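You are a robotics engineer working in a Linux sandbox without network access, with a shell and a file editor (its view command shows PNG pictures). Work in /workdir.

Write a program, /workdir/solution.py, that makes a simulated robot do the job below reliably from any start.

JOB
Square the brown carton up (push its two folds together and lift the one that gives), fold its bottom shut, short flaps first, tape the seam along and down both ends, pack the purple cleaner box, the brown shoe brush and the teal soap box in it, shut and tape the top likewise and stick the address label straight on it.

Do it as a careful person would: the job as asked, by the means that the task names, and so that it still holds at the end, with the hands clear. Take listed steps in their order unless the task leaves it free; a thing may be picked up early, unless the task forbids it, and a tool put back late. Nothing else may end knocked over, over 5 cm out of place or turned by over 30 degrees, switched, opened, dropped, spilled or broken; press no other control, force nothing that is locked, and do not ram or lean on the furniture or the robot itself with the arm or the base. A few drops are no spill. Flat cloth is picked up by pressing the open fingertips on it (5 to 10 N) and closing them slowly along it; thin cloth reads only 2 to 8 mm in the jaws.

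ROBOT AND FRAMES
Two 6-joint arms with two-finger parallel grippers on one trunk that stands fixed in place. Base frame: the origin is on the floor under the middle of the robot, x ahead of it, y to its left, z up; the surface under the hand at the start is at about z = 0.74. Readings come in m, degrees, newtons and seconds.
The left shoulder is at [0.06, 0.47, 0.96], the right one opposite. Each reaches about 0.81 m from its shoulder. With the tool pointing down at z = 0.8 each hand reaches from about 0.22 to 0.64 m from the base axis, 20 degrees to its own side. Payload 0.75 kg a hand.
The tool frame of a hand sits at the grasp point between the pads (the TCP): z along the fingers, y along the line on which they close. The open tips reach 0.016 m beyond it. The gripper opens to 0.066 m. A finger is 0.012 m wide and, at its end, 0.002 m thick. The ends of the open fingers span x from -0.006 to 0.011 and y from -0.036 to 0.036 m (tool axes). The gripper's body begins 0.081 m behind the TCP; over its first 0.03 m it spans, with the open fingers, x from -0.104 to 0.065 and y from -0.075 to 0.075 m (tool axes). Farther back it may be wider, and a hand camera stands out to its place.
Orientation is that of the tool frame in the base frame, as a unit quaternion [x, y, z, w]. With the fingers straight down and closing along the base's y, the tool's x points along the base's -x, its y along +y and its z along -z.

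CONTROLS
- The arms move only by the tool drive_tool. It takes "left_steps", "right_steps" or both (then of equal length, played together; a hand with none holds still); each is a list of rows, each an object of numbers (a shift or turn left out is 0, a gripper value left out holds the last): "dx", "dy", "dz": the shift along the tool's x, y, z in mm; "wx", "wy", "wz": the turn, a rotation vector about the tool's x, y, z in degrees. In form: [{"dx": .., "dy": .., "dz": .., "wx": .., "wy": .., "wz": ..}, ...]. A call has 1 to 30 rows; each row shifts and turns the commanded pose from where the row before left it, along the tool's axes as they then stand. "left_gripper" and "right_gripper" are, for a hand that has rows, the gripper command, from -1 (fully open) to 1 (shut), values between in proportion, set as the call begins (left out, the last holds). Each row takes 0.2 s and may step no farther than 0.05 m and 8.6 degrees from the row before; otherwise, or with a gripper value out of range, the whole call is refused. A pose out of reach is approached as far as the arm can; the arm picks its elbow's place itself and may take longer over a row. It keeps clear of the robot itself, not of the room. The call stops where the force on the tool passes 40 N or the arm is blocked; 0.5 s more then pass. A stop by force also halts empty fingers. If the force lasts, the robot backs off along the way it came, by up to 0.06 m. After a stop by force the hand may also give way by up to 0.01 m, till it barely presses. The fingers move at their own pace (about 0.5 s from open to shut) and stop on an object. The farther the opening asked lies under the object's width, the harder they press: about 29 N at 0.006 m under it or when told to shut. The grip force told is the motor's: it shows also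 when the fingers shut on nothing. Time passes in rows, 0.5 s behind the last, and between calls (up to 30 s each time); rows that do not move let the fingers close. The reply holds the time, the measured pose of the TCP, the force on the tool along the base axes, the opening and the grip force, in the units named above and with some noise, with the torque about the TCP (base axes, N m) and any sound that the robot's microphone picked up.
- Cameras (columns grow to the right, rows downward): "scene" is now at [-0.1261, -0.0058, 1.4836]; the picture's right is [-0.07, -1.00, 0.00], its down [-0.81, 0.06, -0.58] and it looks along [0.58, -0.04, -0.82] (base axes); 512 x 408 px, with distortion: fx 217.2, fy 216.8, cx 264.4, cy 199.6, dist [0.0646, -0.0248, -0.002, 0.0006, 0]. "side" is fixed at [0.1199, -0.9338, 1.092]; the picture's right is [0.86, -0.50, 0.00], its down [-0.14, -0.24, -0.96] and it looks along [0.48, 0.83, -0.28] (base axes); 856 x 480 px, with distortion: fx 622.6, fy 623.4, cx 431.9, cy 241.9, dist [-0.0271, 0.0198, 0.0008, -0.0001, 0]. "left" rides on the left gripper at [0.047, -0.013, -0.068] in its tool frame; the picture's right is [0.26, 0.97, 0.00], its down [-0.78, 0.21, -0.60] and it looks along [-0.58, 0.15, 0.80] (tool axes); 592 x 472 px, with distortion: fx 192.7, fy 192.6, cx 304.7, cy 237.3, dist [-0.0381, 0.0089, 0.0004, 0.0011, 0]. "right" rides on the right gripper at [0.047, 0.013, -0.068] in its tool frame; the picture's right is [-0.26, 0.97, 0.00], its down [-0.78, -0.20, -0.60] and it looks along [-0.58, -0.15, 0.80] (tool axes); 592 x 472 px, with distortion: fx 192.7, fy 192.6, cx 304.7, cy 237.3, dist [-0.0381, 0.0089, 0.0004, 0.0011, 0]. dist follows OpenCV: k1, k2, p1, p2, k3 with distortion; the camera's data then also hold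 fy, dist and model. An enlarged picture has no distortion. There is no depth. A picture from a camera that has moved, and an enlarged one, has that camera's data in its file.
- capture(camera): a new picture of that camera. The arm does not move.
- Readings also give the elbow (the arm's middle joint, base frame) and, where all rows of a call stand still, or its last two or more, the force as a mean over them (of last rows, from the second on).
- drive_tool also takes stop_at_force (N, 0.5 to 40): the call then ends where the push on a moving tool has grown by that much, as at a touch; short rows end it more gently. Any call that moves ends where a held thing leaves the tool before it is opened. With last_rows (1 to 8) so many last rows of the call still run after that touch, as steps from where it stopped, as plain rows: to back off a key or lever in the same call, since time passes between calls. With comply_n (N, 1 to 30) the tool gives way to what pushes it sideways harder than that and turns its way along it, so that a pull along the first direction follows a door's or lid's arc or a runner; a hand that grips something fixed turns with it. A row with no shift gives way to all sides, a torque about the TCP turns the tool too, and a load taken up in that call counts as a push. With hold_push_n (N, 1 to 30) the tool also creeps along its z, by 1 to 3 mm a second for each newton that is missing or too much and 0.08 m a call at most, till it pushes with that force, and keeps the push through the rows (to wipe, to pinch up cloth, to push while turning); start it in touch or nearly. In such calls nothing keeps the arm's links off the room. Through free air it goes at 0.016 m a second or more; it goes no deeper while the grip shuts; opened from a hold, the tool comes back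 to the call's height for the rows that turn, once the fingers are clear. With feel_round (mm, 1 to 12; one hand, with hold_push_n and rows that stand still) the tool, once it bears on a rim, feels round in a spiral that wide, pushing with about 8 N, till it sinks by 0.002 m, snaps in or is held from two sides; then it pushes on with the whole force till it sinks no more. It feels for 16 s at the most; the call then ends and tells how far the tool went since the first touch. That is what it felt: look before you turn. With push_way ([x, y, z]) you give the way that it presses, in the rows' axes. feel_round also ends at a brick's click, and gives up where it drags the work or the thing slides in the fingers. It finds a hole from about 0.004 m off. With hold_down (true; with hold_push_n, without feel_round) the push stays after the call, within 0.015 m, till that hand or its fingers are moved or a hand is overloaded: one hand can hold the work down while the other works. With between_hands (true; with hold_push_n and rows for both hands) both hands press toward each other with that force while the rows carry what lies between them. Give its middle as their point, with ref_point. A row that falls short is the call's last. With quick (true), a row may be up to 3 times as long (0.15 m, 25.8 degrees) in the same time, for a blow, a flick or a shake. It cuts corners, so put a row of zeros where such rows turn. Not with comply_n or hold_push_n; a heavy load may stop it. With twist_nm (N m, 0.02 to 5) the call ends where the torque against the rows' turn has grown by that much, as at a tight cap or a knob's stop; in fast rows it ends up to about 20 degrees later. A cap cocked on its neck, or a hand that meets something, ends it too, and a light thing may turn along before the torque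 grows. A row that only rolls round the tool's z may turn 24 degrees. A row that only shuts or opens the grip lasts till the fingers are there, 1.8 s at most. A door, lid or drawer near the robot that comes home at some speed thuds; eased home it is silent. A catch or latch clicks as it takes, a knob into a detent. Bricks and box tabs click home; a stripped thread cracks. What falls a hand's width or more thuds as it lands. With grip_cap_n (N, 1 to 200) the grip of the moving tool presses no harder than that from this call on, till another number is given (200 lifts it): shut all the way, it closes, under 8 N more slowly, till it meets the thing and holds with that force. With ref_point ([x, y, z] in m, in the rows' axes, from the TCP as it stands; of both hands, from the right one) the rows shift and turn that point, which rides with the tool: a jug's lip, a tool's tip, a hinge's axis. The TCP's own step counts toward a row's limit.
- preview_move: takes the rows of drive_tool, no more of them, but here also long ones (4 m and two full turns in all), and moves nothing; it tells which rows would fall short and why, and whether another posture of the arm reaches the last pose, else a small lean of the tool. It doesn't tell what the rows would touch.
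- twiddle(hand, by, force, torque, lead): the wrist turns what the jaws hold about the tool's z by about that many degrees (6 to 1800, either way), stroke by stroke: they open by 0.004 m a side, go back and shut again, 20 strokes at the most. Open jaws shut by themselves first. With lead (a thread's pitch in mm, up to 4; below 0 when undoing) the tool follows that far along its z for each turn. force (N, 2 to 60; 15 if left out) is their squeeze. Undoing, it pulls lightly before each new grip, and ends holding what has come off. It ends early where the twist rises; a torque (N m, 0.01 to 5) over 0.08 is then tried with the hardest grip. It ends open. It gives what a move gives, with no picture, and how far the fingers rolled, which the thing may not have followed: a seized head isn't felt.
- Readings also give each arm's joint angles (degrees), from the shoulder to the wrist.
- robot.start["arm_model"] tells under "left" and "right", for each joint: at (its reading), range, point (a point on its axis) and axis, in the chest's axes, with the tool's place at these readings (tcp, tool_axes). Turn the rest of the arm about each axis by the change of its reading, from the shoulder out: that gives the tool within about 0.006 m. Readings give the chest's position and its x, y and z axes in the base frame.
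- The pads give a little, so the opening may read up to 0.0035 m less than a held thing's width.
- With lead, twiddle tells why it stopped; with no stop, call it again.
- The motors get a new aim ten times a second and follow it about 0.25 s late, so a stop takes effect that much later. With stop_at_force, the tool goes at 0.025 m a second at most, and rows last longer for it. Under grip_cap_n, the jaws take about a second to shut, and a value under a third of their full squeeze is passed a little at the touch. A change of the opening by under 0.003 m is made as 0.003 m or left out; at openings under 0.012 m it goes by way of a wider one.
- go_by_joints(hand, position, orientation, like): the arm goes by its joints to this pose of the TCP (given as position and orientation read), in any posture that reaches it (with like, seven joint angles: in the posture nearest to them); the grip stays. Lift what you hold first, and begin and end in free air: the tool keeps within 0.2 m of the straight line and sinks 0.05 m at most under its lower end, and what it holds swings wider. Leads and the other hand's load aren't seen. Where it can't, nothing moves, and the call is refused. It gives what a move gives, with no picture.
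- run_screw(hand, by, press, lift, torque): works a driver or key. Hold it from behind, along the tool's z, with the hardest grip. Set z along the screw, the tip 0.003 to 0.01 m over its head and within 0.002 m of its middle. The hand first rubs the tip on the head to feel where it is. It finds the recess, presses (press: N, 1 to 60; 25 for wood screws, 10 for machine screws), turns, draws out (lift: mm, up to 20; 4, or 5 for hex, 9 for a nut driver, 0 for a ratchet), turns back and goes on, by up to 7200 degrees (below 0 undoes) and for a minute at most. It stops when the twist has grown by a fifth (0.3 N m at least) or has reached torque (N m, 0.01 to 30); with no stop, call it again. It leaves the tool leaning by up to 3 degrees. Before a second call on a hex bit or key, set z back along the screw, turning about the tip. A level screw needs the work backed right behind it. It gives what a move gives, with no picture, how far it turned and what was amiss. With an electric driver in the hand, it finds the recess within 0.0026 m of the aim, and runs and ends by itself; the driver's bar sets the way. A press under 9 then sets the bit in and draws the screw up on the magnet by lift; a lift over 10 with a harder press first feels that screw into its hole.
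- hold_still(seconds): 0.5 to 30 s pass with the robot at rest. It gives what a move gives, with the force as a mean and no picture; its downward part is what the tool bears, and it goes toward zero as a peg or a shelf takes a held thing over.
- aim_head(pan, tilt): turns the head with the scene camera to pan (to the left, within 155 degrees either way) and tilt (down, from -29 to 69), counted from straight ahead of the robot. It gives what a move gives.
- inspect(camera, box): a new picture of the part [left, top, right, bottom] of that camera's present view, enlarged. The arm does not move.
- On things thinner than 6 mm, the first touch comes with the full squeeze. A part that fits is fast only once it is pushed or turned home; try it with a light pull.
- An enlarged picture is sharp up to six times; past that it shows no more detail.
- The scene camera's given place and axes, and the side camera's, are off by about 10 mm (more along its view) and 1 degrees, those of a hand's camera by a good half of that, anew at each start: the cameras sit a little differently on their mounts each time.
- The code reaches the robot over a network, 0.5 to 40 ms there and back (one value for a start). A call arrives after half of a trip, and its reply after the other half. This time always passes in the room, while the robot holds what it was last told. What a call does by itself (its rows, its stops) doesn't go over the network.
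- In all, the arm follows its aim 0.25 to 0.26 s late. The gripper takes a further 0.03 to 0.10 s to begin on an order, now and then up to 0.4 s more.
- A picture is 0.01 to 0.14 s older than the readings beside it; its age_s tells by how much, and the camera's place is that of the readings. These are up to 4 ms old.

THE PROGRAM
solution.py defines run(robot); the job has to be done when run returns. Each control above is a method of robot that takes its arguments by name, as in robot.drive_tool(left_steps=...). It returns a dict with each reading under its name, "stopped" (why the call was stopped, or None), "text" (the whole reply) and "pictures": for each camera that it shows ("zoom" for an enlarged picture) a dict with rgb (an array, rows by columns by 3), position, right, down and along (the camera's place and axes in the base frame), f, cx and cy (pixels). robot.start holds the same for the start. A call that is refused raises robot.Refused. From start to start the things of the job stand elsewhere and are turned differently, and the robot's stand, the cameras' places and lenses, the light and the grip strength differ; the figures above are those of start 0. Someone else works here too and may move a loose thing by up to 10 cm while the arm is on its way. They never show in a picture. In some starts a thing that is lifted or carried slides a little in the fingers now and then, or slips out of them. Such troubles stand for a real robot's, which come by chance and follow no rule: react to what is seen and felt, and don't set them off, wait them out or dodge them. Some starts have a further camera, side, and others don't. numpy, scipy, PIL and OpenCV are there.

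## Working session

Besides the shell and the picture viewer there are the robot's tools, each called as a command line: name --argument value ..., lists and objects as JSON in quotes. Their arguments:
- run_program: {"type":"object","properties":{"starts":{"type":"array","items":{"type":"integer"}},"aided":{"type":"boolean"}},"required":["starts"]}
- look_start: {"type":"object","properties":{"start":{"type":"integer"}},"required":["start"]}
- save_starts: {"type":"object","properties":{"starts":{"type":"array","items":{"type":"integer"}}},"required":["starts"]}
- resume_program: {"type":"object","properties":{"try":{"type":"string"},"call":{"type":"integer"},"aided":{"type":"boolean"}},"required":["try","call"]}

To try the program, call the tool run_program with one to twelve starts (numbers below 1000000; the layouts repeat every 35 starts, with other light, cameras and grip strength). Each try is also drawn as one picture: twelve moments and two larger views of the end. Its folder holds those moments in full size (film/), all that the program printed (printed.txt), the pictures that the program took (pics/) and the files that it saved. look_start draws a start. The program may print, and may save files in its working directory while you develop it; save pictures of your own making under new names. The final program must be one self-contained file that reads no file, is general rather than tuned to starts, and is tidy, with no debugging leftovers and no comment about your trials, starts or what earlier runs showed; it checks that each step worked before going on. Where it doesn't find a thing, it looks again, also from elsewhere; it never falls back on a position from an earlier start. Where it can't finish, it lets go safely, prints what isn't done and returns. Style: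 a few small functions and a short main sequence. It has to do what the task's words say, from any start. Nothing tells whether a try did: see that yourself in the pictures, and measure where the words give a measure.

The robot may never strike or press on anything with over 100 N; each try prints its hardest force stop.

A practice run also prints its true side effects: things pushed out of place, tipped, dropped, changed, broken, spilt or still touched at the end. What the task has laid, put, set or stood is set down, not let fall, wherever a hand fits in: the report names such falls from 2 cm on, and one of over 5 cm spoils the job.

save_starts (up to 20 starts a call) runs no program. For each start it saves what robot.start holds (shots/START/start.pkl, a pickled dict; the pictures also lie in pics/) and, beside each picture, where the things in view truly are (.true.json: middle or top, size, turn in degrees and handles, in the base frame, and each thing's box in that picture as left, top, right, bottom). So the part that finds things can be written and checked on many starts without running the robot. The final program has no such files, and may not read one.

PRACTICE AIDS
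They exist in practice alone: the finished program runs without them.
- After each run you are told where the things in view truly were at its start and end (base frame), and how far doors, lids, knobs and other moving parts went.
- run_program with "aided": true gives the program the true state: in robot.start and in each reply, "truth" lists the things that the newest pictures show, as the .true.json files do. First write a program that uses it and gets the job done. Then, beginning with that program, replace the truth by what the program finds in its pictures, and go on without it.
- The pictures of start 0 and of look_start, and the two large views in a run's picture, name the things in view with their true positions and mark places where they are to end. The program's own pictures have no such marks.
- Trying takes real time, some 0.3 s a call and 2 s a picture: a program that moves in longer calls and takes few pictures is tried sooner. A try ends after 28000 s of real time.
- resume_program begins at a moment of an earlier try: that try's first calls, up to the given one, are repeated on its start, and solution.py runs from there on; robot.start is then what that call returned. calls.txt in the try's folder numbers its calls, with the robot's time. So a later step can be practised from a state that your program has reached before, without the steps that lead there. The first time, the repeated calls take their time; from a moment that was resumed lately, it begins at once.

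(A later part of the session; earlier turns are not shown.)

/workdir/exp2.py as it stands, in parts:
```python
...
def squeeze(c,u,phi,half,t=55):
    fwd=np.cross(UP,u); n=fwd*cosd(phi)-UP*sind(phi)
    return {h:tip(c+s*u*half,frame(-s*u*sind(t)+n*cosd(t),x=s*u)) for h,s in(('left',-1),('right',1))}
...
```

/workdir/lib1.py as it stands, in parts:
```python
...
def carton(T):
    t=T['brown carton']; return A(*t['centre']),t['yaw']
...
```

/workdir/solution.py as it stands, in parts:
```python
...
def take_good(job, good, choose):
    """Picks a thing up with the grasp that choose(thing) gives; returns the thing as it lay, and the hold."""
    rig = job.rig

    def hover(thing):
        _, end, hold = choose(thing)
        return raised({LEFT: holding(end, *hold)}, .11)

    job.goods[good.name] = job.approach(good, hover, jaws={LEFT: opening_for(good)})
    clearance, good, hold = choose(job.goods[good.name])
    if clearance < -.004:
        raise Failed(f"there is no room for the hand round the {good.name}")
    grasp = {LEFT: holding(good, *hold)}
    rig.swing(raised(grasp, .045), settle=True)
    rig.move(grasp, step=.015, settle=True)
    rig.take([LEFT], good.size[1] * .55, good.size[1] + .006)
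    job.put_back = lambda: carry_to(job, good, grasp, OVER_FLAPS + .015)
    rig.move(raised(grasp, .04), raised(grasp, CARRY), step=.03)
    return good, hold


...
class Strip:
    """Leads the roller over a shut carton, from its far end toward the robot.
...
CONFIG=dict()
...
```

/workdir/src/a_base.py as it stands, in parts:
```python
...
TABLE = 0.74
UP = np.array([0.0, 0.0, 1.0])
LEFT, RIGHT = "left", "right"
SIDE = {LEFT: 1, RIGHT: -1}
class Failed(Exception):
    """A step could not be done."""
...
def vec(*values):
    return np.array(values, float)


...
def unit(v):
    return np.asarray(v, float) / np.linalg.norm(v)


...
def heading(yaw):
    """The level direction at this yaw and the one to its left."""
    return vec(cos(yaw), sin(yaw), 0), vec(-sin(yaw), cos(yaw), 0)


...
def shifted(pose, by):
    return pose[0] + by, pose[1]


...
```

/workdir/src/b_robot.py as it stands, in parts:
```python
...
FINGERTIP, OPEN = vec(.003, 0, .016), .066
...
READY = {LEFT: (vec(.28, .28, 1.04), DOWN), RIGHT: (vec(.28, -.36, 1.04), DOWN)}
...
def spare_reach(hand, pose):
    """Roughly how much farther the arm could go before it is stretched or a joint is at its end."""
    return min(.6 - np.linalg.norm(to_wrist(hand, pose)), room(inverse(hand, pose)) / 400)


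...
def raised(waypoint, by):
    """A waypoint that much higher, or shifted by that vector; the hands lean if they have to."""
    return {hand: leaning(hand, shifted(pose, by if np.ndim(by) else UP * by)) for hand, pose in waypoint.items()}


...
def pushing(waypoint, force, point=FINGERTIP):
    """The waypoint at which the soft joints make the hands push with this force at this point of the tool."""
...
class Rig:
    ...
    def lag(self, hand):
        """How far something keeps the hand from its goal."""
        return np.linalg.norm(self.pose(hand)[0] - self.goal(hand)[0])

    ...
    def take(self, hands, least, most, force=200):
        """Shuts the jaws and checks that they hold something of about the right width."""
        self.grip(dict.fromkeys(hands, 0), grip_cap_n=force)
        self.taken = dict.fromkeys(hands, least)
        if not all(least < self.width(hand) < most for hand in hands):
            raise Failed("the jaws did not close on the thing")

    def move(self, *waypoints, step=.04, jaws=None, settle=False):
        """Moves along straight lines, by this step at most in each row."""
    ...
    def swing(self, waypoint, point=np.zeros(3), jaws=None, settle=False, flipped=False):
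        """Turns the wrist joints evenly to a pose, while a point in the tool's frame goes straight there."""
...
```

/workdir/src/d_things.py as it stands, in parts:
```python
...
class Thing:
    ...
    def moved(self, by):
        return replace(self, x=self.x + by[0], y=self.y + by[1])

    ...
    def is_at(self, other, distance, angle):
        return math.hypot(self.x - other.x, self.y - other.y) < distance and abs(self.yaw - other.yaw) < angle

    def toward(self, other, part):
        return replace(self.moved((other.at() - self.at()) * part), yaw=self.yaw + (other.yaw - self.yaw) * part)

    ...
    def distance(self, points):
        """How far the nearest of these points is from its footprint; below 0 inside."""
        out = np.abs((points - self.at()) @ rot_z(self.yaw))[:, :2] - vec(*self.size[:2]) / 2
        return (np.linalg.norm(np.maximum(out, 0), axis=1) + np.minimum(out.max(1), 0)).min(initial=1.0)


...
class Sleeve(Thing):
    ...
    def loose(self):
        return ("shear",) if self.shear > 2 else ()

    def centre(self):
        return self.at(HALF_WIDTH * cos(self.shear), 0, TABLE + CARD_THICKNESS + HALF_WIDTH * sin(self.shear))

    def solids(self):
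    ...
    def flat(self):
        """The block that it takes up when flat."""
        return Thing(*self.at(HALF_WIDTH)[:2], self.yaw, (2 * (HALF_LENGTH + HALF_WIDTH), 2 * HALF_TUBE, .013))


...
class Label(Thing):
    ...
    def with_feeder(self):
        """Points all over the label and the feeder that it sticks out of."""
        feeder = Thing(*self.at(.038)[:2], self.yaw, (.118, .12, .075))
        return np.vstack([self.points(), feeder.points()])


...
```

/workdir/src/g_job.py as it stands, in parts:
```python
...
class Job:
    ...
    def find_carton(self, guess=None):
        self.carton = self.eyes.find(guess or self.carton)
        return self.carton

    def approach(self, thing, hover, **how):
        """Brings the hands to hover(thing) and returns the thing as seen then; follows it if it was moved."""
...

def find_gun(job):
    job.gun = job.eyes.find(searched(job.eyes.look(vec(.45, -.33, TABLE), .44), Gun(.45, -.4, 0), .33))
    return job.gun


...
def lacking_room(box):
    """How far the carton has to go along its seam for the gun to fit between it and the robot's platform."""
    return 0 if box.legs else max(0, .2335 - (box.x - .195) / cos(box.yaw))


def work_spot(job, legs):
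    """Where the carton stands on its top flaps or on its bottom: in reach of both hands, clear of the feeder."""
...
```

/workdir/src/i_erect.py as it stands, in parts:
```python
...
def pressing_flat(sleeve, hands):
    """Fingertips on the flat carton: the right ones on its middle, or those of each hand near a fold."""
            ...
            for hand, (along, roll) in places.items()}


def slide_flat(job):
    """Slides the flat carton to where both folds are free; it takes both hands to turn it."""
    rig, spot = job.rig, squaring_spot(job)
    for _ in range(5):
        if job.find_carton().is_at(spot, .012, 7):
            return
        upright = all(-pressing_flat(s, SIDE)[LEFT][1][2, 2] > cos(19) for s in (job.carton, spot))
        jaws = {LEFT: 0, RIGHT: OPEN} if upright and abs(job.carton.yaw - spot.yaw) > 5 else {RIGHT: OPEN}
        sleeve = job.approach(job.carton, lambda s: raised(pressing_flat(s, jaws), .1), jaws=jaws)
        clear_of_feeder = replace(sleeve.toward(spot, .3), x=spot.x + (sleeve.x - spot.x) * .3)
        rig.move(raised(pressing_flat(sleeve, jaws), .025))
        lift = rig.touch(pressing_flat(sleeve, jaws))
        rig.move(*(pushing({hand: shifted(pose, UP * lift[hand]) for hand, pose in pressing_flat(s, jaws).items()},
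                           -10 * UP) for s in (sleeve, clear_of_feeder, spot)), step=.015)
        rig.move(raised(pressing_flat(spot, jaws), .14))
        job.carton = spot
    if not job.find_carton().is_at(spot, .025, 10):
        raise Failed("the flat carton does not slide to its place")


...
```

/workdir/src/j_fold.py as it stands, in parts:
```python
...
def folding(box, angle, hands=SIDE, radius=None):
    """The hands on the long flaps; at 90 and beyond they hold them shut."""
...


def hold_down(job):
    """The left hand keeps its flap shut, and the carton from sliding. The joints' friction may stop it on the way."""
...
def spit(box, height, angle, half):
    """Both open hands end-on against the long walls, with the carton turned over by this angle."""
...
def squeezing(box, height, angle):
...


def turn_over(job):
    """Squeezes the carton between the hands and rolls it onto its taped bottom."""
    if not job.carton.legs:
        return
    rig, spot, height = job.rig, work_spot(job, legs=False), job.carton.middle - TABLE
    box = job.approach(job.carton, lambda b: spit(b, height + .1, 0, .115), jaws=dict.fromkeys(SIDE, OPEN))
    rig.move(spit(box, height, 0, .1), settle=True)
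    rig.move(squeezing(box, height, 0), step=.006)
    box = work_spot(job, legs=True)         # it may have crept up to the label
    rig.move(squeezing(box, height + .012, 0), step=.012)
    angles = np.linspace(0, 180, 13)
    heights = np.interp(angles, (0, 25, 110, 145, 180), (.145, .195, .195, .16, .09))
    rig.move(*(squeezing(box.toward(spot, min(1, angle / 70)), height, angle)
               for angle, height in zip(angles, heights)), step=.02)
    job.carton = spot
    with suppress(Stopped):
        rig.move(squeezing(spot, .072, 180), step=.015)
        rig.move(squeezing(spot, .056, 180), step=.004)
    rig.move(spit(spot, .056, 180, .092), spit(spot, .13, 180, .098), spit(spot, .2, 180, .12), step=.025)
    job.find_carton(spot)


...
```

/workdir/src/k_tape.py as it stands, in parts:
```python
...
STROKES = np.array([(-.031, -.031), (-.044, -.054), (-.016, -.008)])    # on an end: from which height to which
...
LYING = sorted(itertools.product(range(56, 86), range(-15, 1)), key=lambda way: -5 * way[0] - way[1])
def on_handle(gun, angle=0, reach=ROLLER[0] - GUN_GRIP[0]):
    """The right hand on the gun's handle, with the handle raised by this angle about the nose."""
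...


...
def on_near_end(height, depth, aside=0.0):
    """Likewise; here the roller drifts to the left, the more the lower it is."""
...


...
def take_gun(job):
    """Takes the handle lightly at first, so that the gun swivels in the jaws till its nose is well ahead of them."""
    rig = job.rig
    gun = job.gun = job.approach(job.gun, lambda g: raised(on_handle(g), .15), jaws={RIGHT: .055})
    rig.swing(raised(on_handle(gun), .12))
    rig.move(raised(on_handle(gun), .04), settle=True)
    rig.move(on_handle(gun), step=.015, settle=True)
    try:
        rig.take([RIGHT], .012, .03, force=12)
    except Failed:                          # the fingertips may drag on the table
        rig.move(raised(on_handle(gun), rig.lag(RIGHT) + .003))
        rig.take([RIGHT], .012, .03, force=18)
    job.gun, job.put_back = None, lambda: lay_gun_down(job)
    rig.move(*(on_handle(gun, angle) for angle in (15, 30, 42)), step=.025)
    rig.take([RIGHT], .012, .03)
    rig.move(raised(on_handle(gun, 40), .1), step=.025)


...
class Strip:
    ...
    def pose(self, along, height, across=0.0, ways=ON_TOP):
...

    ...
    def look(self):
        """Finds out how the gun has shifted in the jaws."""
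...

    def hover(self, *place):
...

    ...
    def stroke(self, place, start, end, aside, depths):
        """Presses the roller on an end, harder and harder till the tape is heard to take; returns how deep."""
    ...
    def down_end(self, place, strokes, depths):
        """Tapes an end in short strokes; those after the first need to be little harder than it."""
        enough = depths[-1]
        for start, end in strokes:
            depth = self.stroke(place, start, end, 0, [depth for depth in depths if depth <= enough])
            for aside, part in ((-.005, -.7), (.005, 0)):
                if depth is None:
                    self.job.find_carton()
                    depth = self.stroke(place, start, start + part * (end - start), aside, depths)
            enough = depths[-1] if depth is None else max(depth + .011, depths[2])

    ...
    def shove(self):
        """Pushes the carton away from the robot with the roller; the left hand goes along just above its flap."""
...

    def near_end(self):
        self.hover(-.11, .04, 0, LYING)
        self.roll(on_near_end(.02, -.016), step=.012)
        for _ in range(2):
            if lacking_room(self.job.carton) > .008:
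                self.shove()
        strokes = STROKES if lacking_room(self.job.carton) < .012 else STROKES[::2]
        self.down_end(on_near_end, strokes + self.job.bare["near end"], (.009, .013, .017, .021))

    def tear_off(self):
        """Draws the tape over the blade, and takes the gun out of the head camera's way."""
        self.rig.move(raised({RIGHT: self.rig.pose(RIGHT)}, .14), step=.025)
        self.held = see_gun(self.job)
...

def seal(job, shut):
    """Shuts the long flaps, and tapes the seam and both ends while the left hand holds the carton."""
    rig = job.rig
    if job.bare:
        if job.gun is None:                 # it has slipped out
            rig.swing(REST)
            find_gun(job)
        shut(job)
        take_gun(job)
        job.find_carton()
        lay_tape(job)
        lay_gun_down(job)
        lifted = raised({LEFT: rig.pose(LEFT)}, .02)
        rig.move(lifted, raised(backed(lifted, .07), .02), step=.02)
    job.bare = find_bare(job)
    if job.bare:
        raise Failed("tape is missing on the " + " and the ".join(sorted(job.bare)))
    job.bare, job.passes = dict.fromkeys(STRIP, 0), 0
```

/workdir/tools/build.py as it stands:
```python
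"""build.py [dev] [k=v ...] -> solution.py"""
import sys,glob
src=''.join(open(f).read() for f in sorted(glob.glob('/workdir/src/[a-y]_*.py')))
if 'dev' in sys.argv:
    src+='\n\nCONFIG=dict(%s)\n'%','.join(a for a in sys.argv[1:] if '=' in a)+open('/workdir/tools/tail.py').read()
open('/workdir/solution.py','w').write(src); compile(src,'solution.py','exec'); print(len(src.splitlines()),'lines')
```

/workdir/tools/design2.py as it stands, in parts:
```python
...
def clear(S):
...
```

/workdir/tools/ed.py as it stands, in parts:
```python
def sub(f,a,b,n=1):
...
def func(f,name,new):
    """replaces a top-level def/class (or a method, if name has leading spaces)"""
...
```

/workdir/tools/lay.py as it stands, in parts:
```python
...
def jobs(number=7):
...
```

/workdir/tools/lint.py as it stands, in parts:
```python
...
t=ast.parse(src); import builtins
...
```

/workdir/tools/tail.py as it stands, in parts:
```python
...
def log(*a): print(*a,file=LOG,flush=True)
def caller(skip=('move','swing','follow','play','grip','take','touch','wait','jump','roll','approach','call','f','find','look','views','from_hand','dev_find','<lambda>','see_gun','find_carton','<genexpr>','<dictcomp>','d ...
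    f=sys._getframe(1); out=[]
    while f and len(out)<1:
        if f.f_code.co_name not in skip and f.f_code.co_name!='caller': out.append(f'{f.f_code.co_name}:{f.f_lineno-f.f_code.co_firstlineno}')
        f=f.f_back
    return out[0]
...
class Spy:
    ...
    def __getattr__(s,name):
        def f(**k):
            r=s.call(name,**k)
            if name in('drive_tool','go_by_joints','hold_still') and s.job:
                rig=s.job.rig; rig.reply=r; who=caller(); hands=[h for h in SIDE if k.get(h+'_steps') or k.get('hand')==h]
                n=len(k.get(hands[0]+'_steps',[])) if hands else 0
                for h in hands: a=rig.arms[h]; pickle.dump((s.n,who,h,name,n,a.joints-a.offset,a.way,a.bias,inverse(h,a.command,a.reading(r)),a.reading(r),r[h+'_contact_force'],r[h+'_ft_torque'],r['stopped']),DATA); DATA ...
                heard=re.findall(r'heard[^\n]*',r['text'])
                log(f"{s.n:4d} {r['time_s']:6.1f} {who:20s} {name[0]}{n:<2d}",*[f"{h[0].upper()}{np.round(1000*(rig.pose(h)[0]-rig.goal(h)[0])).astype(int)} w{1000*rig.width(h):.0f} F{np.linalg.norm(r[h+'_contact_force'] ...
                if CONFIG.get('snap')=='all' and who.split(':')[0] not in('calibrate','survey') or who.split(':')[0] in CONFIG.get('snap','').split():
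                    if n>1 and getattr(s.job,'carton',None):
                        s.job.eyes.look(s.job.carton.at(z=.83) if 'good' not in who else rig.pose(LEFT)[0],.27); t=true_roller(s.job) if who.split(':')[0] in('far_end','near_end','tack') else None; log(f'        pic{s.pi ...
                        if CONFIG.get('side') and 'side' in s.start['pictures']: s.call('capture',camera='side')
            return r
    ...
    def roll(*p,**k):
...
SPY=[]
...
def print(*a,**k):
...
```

```bash
cd /workdir; f(){ sed 's/  */ /g' | cut -c1-120; }; for s in 2101 2102 2122; do echo "- $s"; grep -B4 '^!! park' runs/102_start$s/log.txt | head -4 | f; done; echo; sed -n '/== 6/,/tape is missing/p' runs/102_start2122/log.txt | grep -E '^D|bare |seam:|line pic' | f | tail -22; sed -n '1,44p;66,125p' src/h_goods.py
```

```text
- 2101
 84 110.4 take_good:8 d13 L[1 0 1] w59 F7 
 find pic33 take_good:8 shoe brush (0.364 0.182 -88) 0.1s
 86 111.8 take_good:13 d3 L[0 1 0] w59 F6 
 87 113.3 take_good:14 d4 L[ 4 -5 27] w59 F9 stopped in row 4 (left hand): at 55 N
- 2102
 49 56.1 take_good:8 d17 L[ 1 2 -2] w60 F11 
 find pic29 take_good:8 cleaner box (0.305 0.136 -85) 0.1s
 51 57.3 take_good:13 d3 L[0 1 0] w60 F6 
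 52 58.9 take_good:14 d4 L[ 4 -8 26] w60 F4 stopped in row 4 (left hand): at 46 N
- 2122
 find pic29 take_good:8 cleaner box (0.328 -0.040 -96) 0.2s
 50 57.5 take_good:13 d3 L[-1 0 0] w60 F7 
 51 58.9 take_good:14 d4 L[ 3 -7 27] w59 F26 
 52 59.8 take_good:14 d1 L[ 4 -9 28] w60 F10 stopped in row 1 (left hand): at 49 N

 line pic67 [44 3 8] 2 > [44 -5 8] -0 None
 273 387.7 seam:6 d7 R[-1 1 15] w22 F17 heard: snap 
 line pic68 [-3 6 7] 2 > [-3 3 7] 1 None
 275 389.8 seam:6 d7 R[-1 0 16] w22 F16 
 line pic69 [-50 6 7] 2 > [-50 -3 7] -0 None
 277 391.9 seam:6 d7 R[-1 1 3] w22 F16 
 line pic70 [-99 0 -5] 0 > [-99 -1 -5] -0 None
 279 393.5 seam:10 d5 R[-4 2 0] w22 F13 
 line pic71 [-120 16 15] 6 > [-118 -2 15] 0 None
 line pic72 [-142 13 -29] 5 > [-141 -7 -29] -1 None
D near h-31 sag36 a0 e3 w22 d9 R > R
 line pic73 [-144 9 -47] 4 > [-142 -18 -43] -4 None
D near h-44 sag33 a0 e3 w23 d17 > 
 line pic75 [-148 10 -53] 6 > [-145 -16 -49] -3 None
D near h-44 sag31 a-5 e3 w23 d21 > 
 line pic77 [-143 24 -52] 7 > [-138 -12 -47] -4 None
D near h-44 sag27 a5 e3 w23 d21 > 
 line pic78 [-150 34 -16] 12 > [-143 1 -17] 1 None
D near h-16 sag28 a0 e3 w23 d21 R > R
 bare piccap23 far ###
 bare pic80 seam ...##############
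 bare pic81 near .##


# ------------------------------------------------------------------ the goods

PACKING = {     # its place along and across the carton; the hand's lean and shift along it, and its tilt to the side
    CLEANER.name: ((0, -.041), (15, 0), 15),
    BRUSH.name: ((-.048, .017), (0, .016), 0),
    SOAP.name: ((.056, .017), (28, -.012), 0)}
CARRY, OVER_FLAPS = .15, .19


def holding(good, lean, shift, tilt=0):
    """The left hand across one of the goods."""
    u = heading(good.yaw)[0]
    tips = good.at(shift, 0, TABLE + (good.size[2] - .026 if good.size[2] > .04 else .006 + .008 * sin(lean)))
    return by_tip(tips, turn(-u * tilt) @ frame(tilted(u, lean), -u))


def opening_for(good):
    return min(good.size[1] + .018, OPEN)


def grasp_room(good, hold, obstacles):
    """The clearance of the open hand on its way down to this grasp; below 0 if it can't be had."""
    pose = holding(good, *hold)
    if not reachable(LEFT, pose) or not reachable(LEFT, leaning(LEFT, shifted(pose, UP * CARRY))):
        return -1.0
    return min(hand_clearance(shifted(pose, UP * up), opening_for(good), obstacles) for up in (0, .025, .05))


def best_grasp(job, good, holds):
    """Of these holds, taken from either end, the first with enough room: its room, the thing so turned, the hold."""
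    obstacles = job.obstacles(good)
    ends = [replace(good, yaw=wrap(good.yaw + 45 + half) - 45) for half in (0, 180)]
    ends.sort(key=lambda end: abs(end.yaw + 45))
    return max(((min(grasp_room(end, hold, obstacles), .005), end, hold) for hold in holds for end in ends),
               key=lambda grasp: grasp[0])


def any_grasp(job, good):
    shifts = (0, good.size[0] / 4, -good.size[0] / 4)
    return best_grasp(job, good, [(lean, shift) for shift in shifts for lean in (0, 15, 28)])


def set_down(job, good, place, slack=.018):
    rig = job.rig
    rig.move(raised(place, .035), step=.025, settle=True)
    with suppress(Stopped):
        rig.move(place, step=.006)
    if not rig.holds() or np.linalg.norm(rig.pose(LEFT)[0] - place[LEFT][0]) > .022:
        raise Failed(f"the {good.name} did not get to its place")
    job.put_back = None
    rig.grip({LEFT: min(rig.width(LEFT) + slack, OPEN)})
    rig.move(backed(place, .05), raised(backed(place, .09), .09), step=.03)


def carry_to(job, good, place, height):
    job.rig.move(at_least({LEFT: job.rig.pose(LEFT)}, place[LEFT][0][2] + height))
    job.rig.swing(raised(place, height))
    set_down(job, good, place)


def parking_spot(job, good, hold):
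    """A free place to the left of the work, from which the thing can be taken for packing."""
    obstacles = job.obstacles(good)
    left_hand = Thing(*squaring_spot(job).at(-.21)[:2], 0, (.13, .21, 0))
    places = itertools.product(np.arange(job.edge + .05, .58, .02), np.arange(.26, .76, .01), (0, -90, 90))
    places = sorted(places, key=lambda p: math.hypot(p[0] - .4, p[1] - .25) + abs(p[2] + 45) / 3000)
    for margin, (x, y, yaw) in itertools.product((.013, .007, .001), places):
        spot = replace(good, x=x, y=y, yaw=yaw)
        points = spot.points()
        if (np.all(points.min(0)[:2] > (job.edge + .025, .24)) and left_hand.distance(points) > 0
                and spot.distance(obstacles) > .03
                and min(grasp_room(spot, how, obstacles) for how in (hold, PACKING[good.name][1])) > margin):
            return spot
    raise Failed(f"there is no free place for the {good.name}")


def draw_out(job, good):
    """Draws a thing that the jaws can't get round away from the label feeder, with a fingertip on its top."""
    rig, away = job.rig, -heading(job.label.yaw)[0]

    def on_top(thing):
        return {LEFT: leaning(LEFT, by_tip(thing.at(z=TABLE + thing.size[2]), frame(tilted(-away, 13), away)))}

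    good = job.approach(good, lambda thing: raised(backed(on_top(thing), .09), away * .02), jaws={LEFT: 0})
    rig.move(backed(on_top(good), .02), step=.02, settle=True)
    pressed = raised(on_top(good), rig.touch(on_top(good))[LEFT])
    drawn = raised(pressed, away * (.035 + good.size[0] / 2))
    rig.move(pushing(pressed, -7 * UP), pushing(drawn, -7 * UP), step=.01)
    rig.move(raised(drawn, .12))
    job.goods[good.name] = job.eyes.find(good.moved(away * .05))


def park(job, name):
    good = job.goods[name] = job.eyes.find(job.goods[name])
    if any_grasp(job, good)[0] < .002:
        draw_out(job, good)
    good, hold = take_good(job, job.goods[name], lambda thing: any_grasp(job, thing))
    spot = parking_spot(job, good, hold)
    carry_to(job, good, raised({LEFT: holding(spot, *hold)}, .001), CARRY)
    job.goods[name] = spot
```

```bash
cd /workdir/tools; cat > /tmp/e2.py <<'E'
from ed import *
sub('d_','''        return ("shear",) if self.shear > 2 else ()
''','''        return ("shear",) if self.shear > 2 else ()

    def ways(self):
        return [self, replace(self, shear=2)] if self.loose else [self]
''')
sub('i_','''        clear_of_feeder = replace(sleeve.toward(spot, .3), x=spot.x + (sleeve.x - spot.x) * .3)
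''','''        clear = sleeve.moved(-unit(vec(1, 1, 0)) * max(0, .03 - sleeve.flat().distance(job.label.with_feeder())))
        way = sleeve, clear, replace(clear.toward(spot, .3), x=min(clear.x, spot.x + (clear.x - spot.x) * .3)), spot
''')
sub('i_','''        rig.move(*(pushing({hand: shifted(pose, UP * lift[hand]) for hand, pose in pressing_flat(s, jaws).items()},
                           -10 * UP) for s in (sleeve, clear_of_feeder, spot)), step=.015)
        rig.move(raised(pressing_flat(spot, jaws), .14))
        job.carton = spot
''','''        with suppress(Stopped):
            rig.move(*(pushing({hand: shifted(pose, UP * lift[hand]) for hand, pose in pressing_flat(s, jaws).items()},
                               -10 * UP) for s in way), step=.015)
        rig.move(raised({hand: rig.pose(hand) for hand in jaws}, .14))
        job.carton = spot
''')
sub('k_','''    try:
        rig.take([RIGHT], .012, .03, force=12)
    except Failed:                          # the fingertips may drag on the table
        rig.move(raised(on_handle(gun), rig.lag(RIGHT) + .003))
        rig.take([RIGHT], .012, .03, force=18)
''','''    rig.take([RIGHT], .012, .03)
    rig.take([RIGHT], .012, .03, force=13)
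''')
sub('k_','''"""Takes the handle lightly at first, so that the gun swivels in the jaws till its nose is well ahead of them."""''',
'''"""Raises the handle with a light grip, so that the gun swivels in the jaws till its nose is well ahead of them."""''')
sub('k_','''            for aside, part in ((-.005, -.7), (.005, 0)):
                if depth is None:
                    self.job.find_carton()
                    depth = self.stroke(place, start, start + part * (end - start), aside, depths)
''','''            for aside, lower in ((-.005, .007), (.005, .003)):
                if depth is None:
                    self.job.find_carton()
                    depth = self.stroke(place, start - lower, (start + end) / 2 - lower, aside, depths)
''')
func('k_','    shove','''    def shove(self, yaw):
        """Pushes the carton on a bit with the roller, and back to this yaw; the left hand goes along above its flap."""
        box, by = self.job.carton, min(lacking_room(self.job.carton) + .011, .04)
        pushed, aside = box.moved(heading(box.yaw)[0] * by), np.clip((box.yaw - yaw) * .002, -.012, .012)
        self.roll(on_near_end(-.016, -.016, aside), step=.012)
        self.look()
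        self.roll(on_near_end(-.016, -.016, aside), step=.03, settle=True)
        with suppress(Stopped):
            self.rig.move(folding(box, 75, [LEFT], .034), step=.01)
            self.rig.move(self.pose(*on_near_end(-.016, by, aside)) | folding(pushed, 75, [LEFT], .034), step=.007)
        self.job.carton = pushed
        self.roll(on_near_end(-.016, -.022), on_near_end(.02, -.022), step=.012)
        if abs(self.job.find_carton().yaw - yaw) > 14:
            raise Failed("the carton has turned aside")
''')
func('k_','    near_end','''    def near_end(self):
        self.hover(-.11, .04, 0, LYING)
        self.roll(on_near_end(.02, -.016), step=.012)
        before = self.job.carton
        for _ in range(5):
            if lacking_room(self.job.carton) > .008:
                self.shove(before.yaw)
        if self.job.carton is not before:
            hold_down(self.job)
        strokes = STROKES if lacking_room(self.job.carton) < .012 else STROKES[::2]
        self.down_end(on_near_end, strokes + self.job.bare["near end"], (.009, .013, .017, .021))
''')
sub('k_','''            find_gun(job)
        shut(job)
''','''            find_gun(job)
        put_right(job)
        shut(job)
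''')
sub('k_','''def seal(job, shut):''','''def put_right(job):
    """Sets a carton whose flaps are tacked shut where the gun gets at what is still bare."""
    box, spot = job.find_carton(), work_spot(job, job.carton.legs)
    if set(job.bare) == {"near end"}:
        spot = spot.moved(heading(spot.yaw)[0] * lacking_room(spot))
    if min(box.left, box.right) > 75 and not box.is_at(spot, .03, 9):
        carry_between(job, spot)
        job.rig.swing(READY)


def seal(job, shut):''')
func('j_','turn_over','''def squeeze(job, spot):
    """Takes the carton between the hands and shifts it to this spot; returns the height and the angle of the hold."""
    rig = job.rig
    height, angle = (job.carton.middle - TABLE, 0) if job.carton.legs else (.056, 180)
    box = job.approach(job.carton, lambda b: spit(b, height + .11, angle, .115), jaws=dict.fromkeys(SIDE, OPEN))
    rig.move(spit(box, height, angle, .1), settle=True)
    rig.move(squeezing(box, height, angle), step=.006)
    rig.move(*(squeezing(box.toward(spot, part), height + .012, angle) for part in (.2, .6, 1)), step=.012)
    return height, angle


def unsqueeze(job, spot, height, angle):
    job.carton = spot
    with suppress(Stopped):
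        job.rig.move(squeezing(spot, height + .016, angle), step=.015)
        job.rig.move(squeezing(spot, height, angle), step=.004)
    job.rig.move(*(spit(spot, height + up, angle, half) for up, half in ((0, .092), (.074, .098), (.144, .12))),
                 step=.025)
    job.find_carton()


def turn_over(job):
    """Squeezes the carton between the hands and rolls it onto its taped bottom."""
    if not job.carton.legs:
        return
    box, spot = work_spot(job, legs=True), work_spot(job, legs=False)
    squeeze(job, box)                       # it may have crept up to the label
    angles = np.linspace(0, 180, 13)
    heights = np.interp(angles, (0, 25, 110, 145, 180), (.145, .195, .195, .16, .09))
    job.rig.move(*(squeezing(box.toward(spot, min(1, angle / 70)), height, angle)
                   for angle, height in zip(angles, heights)), step=.02)
    unsqueeze(job, spot, .056, 180)
''')
sub('k_','''        carry_between(job, spot)
''','''        spot = box.toward(spot, 1)
        unsqueeze(job, spot, *squeeze(job, spot))
''')
sub('h_','''    rig.move(grasp, step=.015, settle=True)
    rig.take([LEFT], good''','''    rig.move(raised(grasp, .012), step=.012)
    if rig.pose(LEFT)[0][2] > grasp[LEFT][0][2] + .021:
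        raise Failed(f"a finger has come down on the {good.name}")
    rig.move(grasp, step=.012, settle=True)
    rig.take([LEFT], good''')
E
PYTHONPATH=.:$PYTHONPATH python /tmp/e2.py; python build.py dev; python lint.py; sed -n '14,32p;110,135p' ../src/d_things.py; sed -n '135,175p' tail.py
```

```text
2260 lines
unused ['run']
undefined []
    y: float
    yaw: float
    size: tuple = (0, 0, 0)
    colours: tuple = ()
    name: str = ""
    yaws = range(-90, 90, 15)               # the ways it may be turned
    background = (MAT, PALE, CARD)          # colours that it is seen against
    loose = ()                              # what else about it can change

    def at(self, along=0.0, across=0.0, z=TABLE):
        u, w = heading(self.yaw)
        return vec(self.x, self.y, z) + u * along + w * across

    def place(self, points):
        return points @ rot_z(self.yaw).T + self.at()

    def moved(self, by):
        return replace(self, x=self.x + by[0], y=self.y + by[1])

    near: float = 0.0
    far: float = 0.0
    left: float = 0.0
    right: float = 0.0
    yaws = range(-130, 50, 10)

    @property
    def loose(self):
        return tuple(flap for flap in ("near", "far", "left", "right") if getattr(self, flap) < 80)

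    @property
    def middle(self):
        return TABLE + LONG_HINGE + (FLAP if self.legs else .001)

    @property
    def top(self):
        return self.middle + LONG_HINGE + CARD_THICKNESS / 2

    def solids(self):
        parts = tube(90, (self.near, self.far, self.left, self.right), (0 if self.legs else 90,) * 4)
        return [self.place(s + UP * (self.middle - TABLE)) for s in parts]

    def on_flap(self, flap, angle, radius, off):
        """A point this far from an upper flap's hinge and off its outer face, and the way that the flap folds."""
        u, w = heading(self.yaw)
        inward = {"near": u, "far": -u, "left": -w, "right": w}[flap]
TRIES=CONFIG.get('tries',2); _attempt=attempt; STATES=[]
def checkpoint(job,number,name):
        spy=job.robot; spy.job=job; log(f"== {number} {name} after call {spy.n} t={spy.last['time_s']} real {time.time()-spy.t0:.0f}")
        STATES.append(dict(number=number,n=spy.n,pics=spy.pics,t=spy.last['time_s'],pos=spy.last['left_position']+spy.last['right_position'],job=pack_state({k:v for k,v in vars(job).items() if k not in('robot','rig','eyes','put_back')}),
                           arms={h:dict(vars(x)) for h,x in job.rig.arms.items()},eyes=(job.eyes.fix,job.eyes.mount,dict(vars(job.eyes.whole)) if not STATES else None,job.eyes.clutter)))
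        pickle.dump(STATES,open('states.pkl','wb'))
def attempt(job,step,*a):
    spy=job.robot; number=next((i for i,s in enumerate(STEPS) if s[1:]==(step,*a)),None)
    if number is not None:
        checkpoint(job,number,step.__name__)
        if number==1: log('fix',job.eyes.fix*vec(1e3,1e3,1e3,1,1,1),*[x.offset for x in job.rig.arms.values()],job.eyes.mount[RIGHT][0],'edge',job.edge)
        if number>CONFIG.get('to',99): raise GaveUp
    return _attempt(job,step,*a)
_run=run
if os.path.exists('/workdir/tools/exp.py') and CONFIG.get('exp'): exec(open('/workdir/tools/exp.py').read())
def run(robot):
    spy=Spy(robot); s=robot.start; SPY.append(spy)
    try:
        if s['time_s']==0: return globals()[CONFIG['exp']](Job(spy)) if CONFIG.get('exp') else _run(spy)
        pos=s['left_position']+s['right_position']
        S=[(np.abs(np.subtract(x['pos'],pos)).max()+abs(x['t']-s['time_s'])*1e-4,f,x,X[0]) for f in glob.glob(f"/workdir/runs/{CONFIG.get('src',0):03d}_*/states.pkl") for X in [pickle.load(open(f,'rb'))] for x in X]
        d,f,x,first=min(S,key=lambda k:k[0]); log('state from',f,x['number'],d); spy.n=x['n']
        job=Job.__new__(Job); job.robot=spy; job.rig=Rig(spy); job.put_back=job.lifted=None; job.bare=dict.fromkeys(STRIP,0); job.passes=0; job.roller_error=0.; vars(job).update(unpack_state(x['job'])); job.gun_place=getattr(job,'gun_place',job.gun)
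        for h,a in job.rig.arms.items(): vars(a).update(x['arms'][h])
        e=job.eyes=Eyes.__new__(Eyes); e.rig,e.robot,e.fix,e.mount=job.rig,spy,*x['eyes'][:2]; e.clutter=x['eyes'][3] if len(x['eyes'])>3 else job.clutter-UP*.04; e.whole=View.__new__(View); vars(e.whole).update(first['eyes'][2])
        spy.job=job
        if CONFIG.get('exp'): return globals()[CONFIG['exp']](job)
        for number,(_,step,*a) in enumerate(STEPS):
            if number>=x['number']: attempt(job,step,*a)
        let_go(job)
    except GaveUp: pass
    except Exception: log(traceback.format_exc()); _print(traceback.format_exc()[-600:])
    finally:
        if spy.job and spy.job.carton: spy.job.eyes.look(spy.job.carton.at(z=.83),.2); log('END',spy.n,spy.last['time_s'],carton_text(spy.T)); log(*[f"\n    {n}: { {k:v for k,v in t.items() if k not in('box','name')} }" for n,t in spy.T.items() if 'now' not in t])
```

```bash
cd /workdir/tools; cat > /tmp/e3.py <<'E'
from ed import *
func('k_','put_right','''def put_right(job):
    """Sets a carton whose flaps are tacked shut where the gun gets at what is still bare."""
    if min(job.carton.left, job.carton.right) < 80:
        return
    box, spot = job.find_carton(), work_spot(job, job.carton.legs)
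    if set(job.bare) == {"near end"}:
        spot = spot.moved(heading(spot.yaw)[0] * lacking_room(spot))
    if not box.is_at(spot, .035, 10):
        spot = box.toward(spot, 1)
        unsqueeze(job, spot, *squeeze(job, spot))
        job.rig.swing(READY)
''')
E
PYTHONPATH=.:$PYTHONPATH python /tmp/e3.py; python build.py dev tries=4; python lint.py; grep -n -A8 'def toward\|def is_at' ../src/d_things.py | head -24; cat > /tmp/t2.py <<'E'
from lay import *
class R:  # kinematic dry run of the recovery
    pass
for L,job in list(jobs().items() if isinstance(jobs(),dict) else enumerate(jobs()))[:35:3]:
    job.goods={}; 
    s=work_spot(job,False); t=s.moved(heading(s.yaw)[0]*lacking_room(s)); b=replace(t,y=t.y-.04,yaw=15)
    out=[]
    for box in (s,t,b):
        out.append(' '.join(f"{min(spare_reach(h,p) for h,p in spit(box,hh,180,half).items())*1000:.0f}" for hh,half in((.166,.115),(.056,.1),(.056,.079))))
    print(L,f'{s.x:.3f} {s.y:.3f} {s.yaw:.0f}',out)
E
PYTHONPATH=.:$PYTHONPATH timeout 200 python /tmp/t2.py
```

```text
2262 lines
unused ['run']
undefined []
37:    def is_at(self, other, distance, angle):
38-        return math.hypot(self.x - other.x, self.y - other.y) < distance and abs(self.yaw - other.yaw) < angle
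39-
40:    def toward(self, other, part):
41-        return replace(self.moved((other.at() - self.at()) * part), yaw=self.yaw + (other.yaw - self.yaw) * part)
42-
43-    def solids(self):
44-        length, width, height = self.size
45-        return [self.place(cuboid((-length / 2, length / 2), (-width / 2, width / 2), (0, height)))]
46-
47-    def points(self):
48-        """Points all over the block that it takes up."""
0 0.355 -0.070 -20 ['66 21 27', '55 19 17', '4 -7 -10']
3 0.355 -0.070 -16 ['66 27 32', '64 27 24', '6 -8 -11']
6 0.446 -0.010 -20 ['57 22 22', '57 22 22', '15 -11 -11']
9 0.355 -0.070 -20 ['66 21 27', '55 19 17', '4 -7 -10']
12 0.395 -0.030 -12 ['64 33 35', '75 41 39', '7 -6 -9']
15 0.355 -0.050 -20 ['65 25 30', '59 23 22', '4 -6 -9']
18 0.355 -0.070 -12 ['57 24 27', '72 33 31', '7 -9 -12']
21 0.356 -0.070 -12 ['57 25 27', '72 33 31', '7 -9 -12']
24 0.401 -0.030 -12 ['66 35 37', '75 41 39', '7 -6 -9']
27 0.355 -0.070 -20 ['66 21 27', '55 19 17', '4 -7 -10']
30 0.355 -0.070 -24 ['57 17 23', '46 11 10', '1 -5 -8']
33 0.355 -0.050 -12 ['54 21 23', '75 37 35', '7 -8 -11']
```

```bash
cd /workdir/tools; cat > /tmp/e4.py <<'E'
from ed import *
sub('j_','''    box = job.approach(job.carton, lambda b: spit(b, height + .11, angle, .115), jaws=dict.fromkeys(SIDE, OPEN))
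''','''
    def in_reach(box):                      # the fingers turn it the rest of the way
        return replace(box, yaw=min(box.yaw, -3))

    box = in_reach(job.approach(job.carton, lambda b: spit(in_reach(b), height + .11, angle, .115),
                                jaws=dict.fromkeys(SIDE, OPEN)))
''')
E
PYTHONPATH=.:$PYTHONPATH python /tmp/e4.py; sed -i 's/yaw=15/yaw=-3/; s/\[:35:3\]/[:35:6]/' /tmp/t2.py; PYTHONPATH=.:$PYTHONPATH timeout 200 python /tmp/t2.py; python build.py dev tries=4; python lint.py
```

```text
0 0.355 -0.070 -20 ['66 21 27', '55 19 17', '65 35 37']
6 0.446 -0.010 -20 ['57 22 22', '57 22 22', '64 33 36']
12 0.395 -0.030 -12 ['64 33 35', '75 41 39', '59 28 31']
18 0.355 -0.070 -12 ['57 24 27', '72 33 31', '67 37 36']
24 0.401 -0.030 -12 ['66 35 37', '75 41 39', '59 28 31']
30 0.355 -0.070 -24 ['57 17 23', '46 11 10', '63 33 37']
2267 lines
unused ['run']
undefined []
```

```bash
cd /workdir/tools; python - <<'E'
s=open('tail.py').read()
s=s.replace("TRIES=CONFIG.get('tries',2)","""_near=Strip.near_end; JOLT=[]
def dev_near(self):
    if CONFIG.get('jolt') and not self.job.carton.legs and not JOLT and int(SPY[0].start['right_position'][0]*1e4)%4==0:
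        JOLT.append(1); raise Failed('JOLT')
    _near(self)
Strip.near_end=dev_near
TRIES=CONFIG.get('tries',2)""",1).replace("'draw_in')","'draw_in','dev_near')")
open('tail.py','w').write(s)
E
python build.py dev tries=4 jolt=1; grep '^CONFIG' ../solution.py
```

```text
2273 lines
CONFIG=dict(tries=4,jolt=1)
```

run_program --starts '[2116,2129,2108,2113,2100,2118,2120,2121,2123,2125,2127,2126]'

```text
start 2116: the program ran to its end; ended at 1072 s after 737 calls; force stops 0; side effects: none; picture: runs/103_start2116/film.png
truly, at the start (base frame, m): brown carton middle [0.438, -0.195, 0.742], turned -90.0 degrees; purple cleaner box middle [0.305, 0.001, 0.761], turned 100.0 degrees; brown carton inside top [0.398, -0.195, 0.818], turned -90.0 degrees; brown shoe brush middle [0.417, 0.127, 0.756], turned 122.0 degrees; teal soap box middle [0.398, 0.007, 0.754], turned 82.0 degrees; address label middle [0.536, 0.03, 0.815], turned -90.0 degrees; brown carton back bottom flap middle [0.354, -0.345, 0.751], turned to 0.0 degrees (shut 90.0, open 0.0); brown carton back wall middle [0.438, -0.345, 0.751], turned to 178.0 degrees (shut 90.0, open 0.0); brown carton front bottom flap middle [0.354, -0.195, 0.742], turned to 0.0 degrees (shut 90.0, open 0.0); brown carton left bottom flap middle [0.358, -0.16, 0.748], turned to 0.0 degrees (shut 90.0, open 0.0); label feeder middle [0.574, 0.03, 0.777], turned -90.0 degrees; brown carton back top flap middle [0.522, -0.345, 0.751], turned to 0.0 degrees (shut 90.0, open 0.0); brown carton left wall middle [0.438, -0.16, 0.748], turned to 2.0 degrees (shut 90.0, open 0.0); brown carton front top flap middle [0.522, -0.195, 0.742], turned to 0.0 degrees (shut 90.0, open 0.0); brown carton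 left top flap middle [0.518, -0.16, 0.748], turned to 0.0 degrees (shut 90.0, open 0.0); folded teal t-shirt middle [0.428, 0.363, 0.771], turned -89.0 degrees
truly, at the end (base frame, m): brown carton middle [0.397, -0.162, 0.787], turned 162.0 degrees; purple cleaner box middle [0.401, -0.129, 0.768], turned 163.0 degrees; brown carton inside top [0.42, -0.089, 0.748], turned 162.0 degrees; brown shoe brush middle [0.38, -0.056, 0.764], turned 159.0 degrees; teal soap box middle [0.485, -0.089, 0.761], turned 161.0 degrees; address label middle [0.409, -0.122, 0.835], turned -105.0 degrees; folded teal t-shirt middle [0.428, 0.363, 0.771], turned -89.0 degrees; folded teal t-shirt middle [0.431, 0.367, 0.75], turned -91.0 degrees; brown carton front top flap middle [0.408, -0.125, 0.833], turned to 89.6 degrees (shut 90.0, open 0.0); brown carton right top flap middle [0.349, -0.065, 0.829], turned to 89.7 degrees (shut 90.0, open 0.0); red tape gun middle [0.439, -0.57, 0.769], turned 9.0 degrees; brown carton left top flap middle [0.489, -0.111, 0.829], turned to 89.7 degrees (shut 90.0, open 0.0); brown carton front bottom flap middle [0.408, -0.125, 0.742], turned to 89.9 degrees (shut 90.0, open 0.0); brown carton right wall middle [0.312, -0.054, 0.787], turned to 89.0 degrees (shut 90.0, open 0.0); brown carton back top flap middle [0.429, -0.051, 0.833], turned to 89.7 degrees (shut 90.0, open 0.0); brown carton back wall middle [0.441, -0.015, 0.788], turned to 91.0 degrees (shut 90.0, open 0.0)
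truly, parts that move: brown carton back bottom flap turns from 90 (shut) to 0 (open) degrees: 0 at the start, -1.7 to 90.5 on the way, 89.9 at the end; brown carton back wall turns from 90 (shut) to 0 (open) degrees: 178 at the start, 45 to 178 on the way, 91 at the end; brown carton front bottom flap turns from 90 (shut) to 0 (open) degrees: 0 at the start, -1.5 to 90.5 on the way, 89.9 at the end; brown carton left bottom flap turns from 90 (shut) to 0 (open) degrees: 0 at the start, -6 to 158.7 on the way, 89.7 at the end; brown carton back top flap turns from 90 (shut) to 0 (open) degrees: 0 at the start, -86.1 to 90.3 on the way, 89.7 at the end; brown carton left wall turns from 90 (shut) to 0 (open) degrees: 2 at the start, 2 to 135 on the way, 89 at the end; brown carton front top flap turns from 90 (shut) to 0 (open) degrees: 0 at the start, -87.6 to 90.3 on the way, 89.6 at the end; brown carton left top flap turns from 90 (shut) to 0 (open) degrees: 0 at the start, 0 to 120 on the way, 89.7 at the end
seal_top: the carton has turned aside

start 2129: the program ran to its end; ended at 943 s after 641 calls; force stops 0; side effects: none; picture: runs/103_start2129/film.png
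truly, at the start (base frame, m): purple cleaner box middle [0.362, -0.054, 0.761], turned -115.0 degrees; brown carton inside top [0.474, -0.161, 0.818], turned -94.0 degrees; brown shoe brush middle [0.6, 0.13, 0.756], turned 1.0 degrees; teal soap box middle [0.448, 0.076, 0.754], turned -83.0 degrees; address label middle [0.567, 0.031, 0.815], turned -89.0 degrees; brown carton back bottom flap middle [0.419, -0.307, 0.751], turned to 0.0 degrees (shut 90.0, open 0.0); brown carton front bottom flap middle [0.429, -0.157, 0.742], turned to 0.0 degrees (shut 90.0, open 0.0); brown carton left bottom flap middle [0.436, -0.123, 0.748], turned to 0.0 degrees (shut 90.0, open 0.0); brown carton right bottom flap middle [0.42, -0.342, 0.744], turned to -0.0 degrees (shut 90.0, open 0.0); brown carton back wall middle [0.502, -0.313, 0.751], turned to 178.0 degrees (shut 90.0, open 0.0); brown carton left wall middle [0.516, -0.128, 0.748], turned to 2.0 degrees (shut 90.0, open 0.0); brown carton right wall middle [0.5, -0.348, 0.744], turned to 2.0 degrees (shut 90.0, open 0.0); label feeder middle [0.605, 0.032, 0.777], turned -89.0 degrees; brown carton back top flap middle [0.586, -0.319, 0.751], turned to 0.0 degrees (shut 90.0, open 0.0); folded teal t-shirt middle [0.478, 0.363, 0.771], turned -89.0 degrees; brown carton front top flap middle [0.597, -0.169, 0.742], turned to 0.0 degrees (shut 90.0, open 0.0)
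truly, at the end (base frame, m): brown carton middle [0.415, -0.153, 0.787], turned 162.0 degrees; purple cleaner box middle [0.427, -0.125, 0.768], turned -18.0 degrees; brown carton inside top [0.438, -0.08, 0.748], turned 162.0 degrees; brown shoe brush middle [0.402, -0.053, 0.764], turned -20.0 degrees; teal soap box middle [0.495, -0.082, 0.761], turned -15.0 degrees; address label middle [0.425, -0.118, 0.836], turned -107.0 degrees; folded teal t-shirt middle [0.478, 0.363, 0.771], turned -89.0 degrees; brown carton front top flap middle [0.427, -0.117, 0.833], turned to 89.8 degrees (shut 90.0, open 0.0); folded teal t-shirt middle [0.481, 0.367, 0.75], turned -91.0 degrees; red tape gun middle [0.474, -0.494, 0.769], turned 14.0 degrees; brown carton right top flap middle [0.367, -0.057, 0.829], turned to 89.7 degrees (shut 90.0, open 0.0); brown carton left top flap middle [0.507, -0.102, 0.829], turned to 89.7 degrees (shut 90.0, open 0.0); brown carton right wall middle [0.331, -0.045, 0.787], turned to 89.1 degrees (shut 90.0, open 0.0); brown carton front bottom flap middle [0.427, -0.117, 0.742], turned to 90.0 degrees (shut 90.0, open 0.0); brown carton back top flap middle [0.448, -0.042, 0.833], turned to 90.0 degrees (shut 90.0, open 0.0); brown carton back wall middle [0.46, -0.006, 0.787], turned to 90.9 degrees (shut 90.0, open 0.0)
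truly, parts that move: brown carton back bottom flap turns from 90 (shut) to 0 (open) degrees: 0 at the start, -1.8 to 90.5 on the way, 90 at the end; brown carton front bottom flap turns from 90 (shut) to 0 (open) degrees: 0 at the start, -1.4 to 90.5 on the way, 90 at the end; brown carton left bottom flap turns from 90 (shut) to 0 (open) degrees: 0 at the start, -9 to 158.9 on the way, 89.7 at the end; brown carton right bottom flap turns from 90 (shut) to 0 (open) degrees: -0 at the start, -10.3 to 158.6 on the way, 89.7 at the end; brown carton back wall turns from 90 (shut) to 0 (open) degrees: 178 at the start, 45 to 178 on the way, 90.9 at the end; brown carton left wall turns from 90 (shut) to 0 (open) degrees: 2 at the start, 2 to 135 on the way, 89.1 at the end; brown carton right wall turns from 90 (shut) to 0 (open) degrees: 2 at the start, 2 to 135 on the way, 89.1 at the end; brown carton back top flap turns from 90 (shut) to 0 (open) degrees: 0 at the start, -80.7 to 90.3 on the way, 90 at the end

start 2108: the program ran to its end; ended at 1081 s after 801 calls; force stops 0; side effects: none; picture: runs/103_start2108/film.png
truly, at the start (base frame, m): brown carton middle [0.456, -0.091, 0.742], turned -116.0 degrees; purple cleaner box middle [0.308, 0.15, 0.761], turned -91.0 degrees; brown carton inside top [0.421, -0.074, 0.818], turned -116.0 degrees; brown shoe brush middle [0.376, 0.128, 0.756], turned -94.0 degrees; teal soap box middle [0.45, 0.195, 0.754], turned -84.0 degrees; address label middle [0.552, 0.175, 0.815], turned -75.0 degrees; brown carton back bottom flap middle [0.314, -0.188, 0.751], turned to 0.0 degrees (shut 90.0, open 0.0); brown carton front bottom flap middle [0.381, -0.054, 0.742], turned to 0.0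 degrees (shut 90.0, open 0.0); brown carton left bottom flap middle [0.4, -0.024, 0.748], turned to 0.0 degrees (shut 90.0, open 0.0); brown carton right bottom flap middle [0.302, -0.222, 0.744], turned to -0.0 degrees (shut 90.0, open 0.0); brown carton back wall middle [0.39, -0.226, 0.751], turned to 178.0 degrees (shut 90.0, open 0.0); label feeder middle [0.589, 0.184, 0.777], turned -75.0 degrees; brown carton left wall middle [0.472, -0.06, 0.748], turned to 2.0 degrees (shut 90.0, open 0.0); brown carton back top flap middle [0.465, -0.263, 0.751], turned to 0.0 degrees (shut 90.0, open 0.0); brown carton front top flap middle [0.531, -0.129, 0.742], turned to 0.0 degrees (shut 90.0, open 0.0); brown carton left top flap middle [0.544, -0.096, 0.748], turned to 0.0 degrees (shut 90.0, open 0.0)
truly, at the end (base frame, m): brown carton middle [0.41, -0.166, 0.787], turned 165.0 degrees; purple cleaner box middle [0.419, -0.138, 0.768], turned -14.0 degrees; brown carton inside top [0.429, -0.092, 0.748], turned 165.0 degrees; brown shoe brush middle [0.39, -0.063, 0.764], turned -15.0 degrees; teal soap box middle [0.495, -0.089, 0.761], turned -12.0 degrees; address label middle [0.422, -0.128, 0.836], turned -104.0 degrees; brown carton front top flap middle [0.419, -0.129, 0.833], turned to 89.9 degrees (shut 90.0, open 0.0); red tape gun middle [0.491, -0.407, 0.769], turned 17.0 degrees; yellow knob middle [0.313, -0.582, 0.75], turned 90.0 degrees; brown carton right top flap middle [0.358, -0.073, 0.829], turned to 89.8 degrees (shut 90.0, open 0.0); folded teal t-shirt middle [0.428, 0.513, 0.771], turned -89.0 degrees; red toe brush middle [0.404, -0.635, 0.786], turned -90.0 degrees; brown carton right wall middle [0.321, -0.063, 0.787], turned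 to 89.6 degrees (shut 90.0, open 0.0); brown carton left top flap middle [0.5, -0.111, 0.829], turned to 89.8 degrees (shut 90.0, open 0.0); folded teal t-shirt middle [0.431, 0.517, 0.75], turned -91.0 degrees; brown carton front bottom flap middle [0.419, -0.129, 0.742], turned to 90.0 degrees (shut 90.0, open 0.0)
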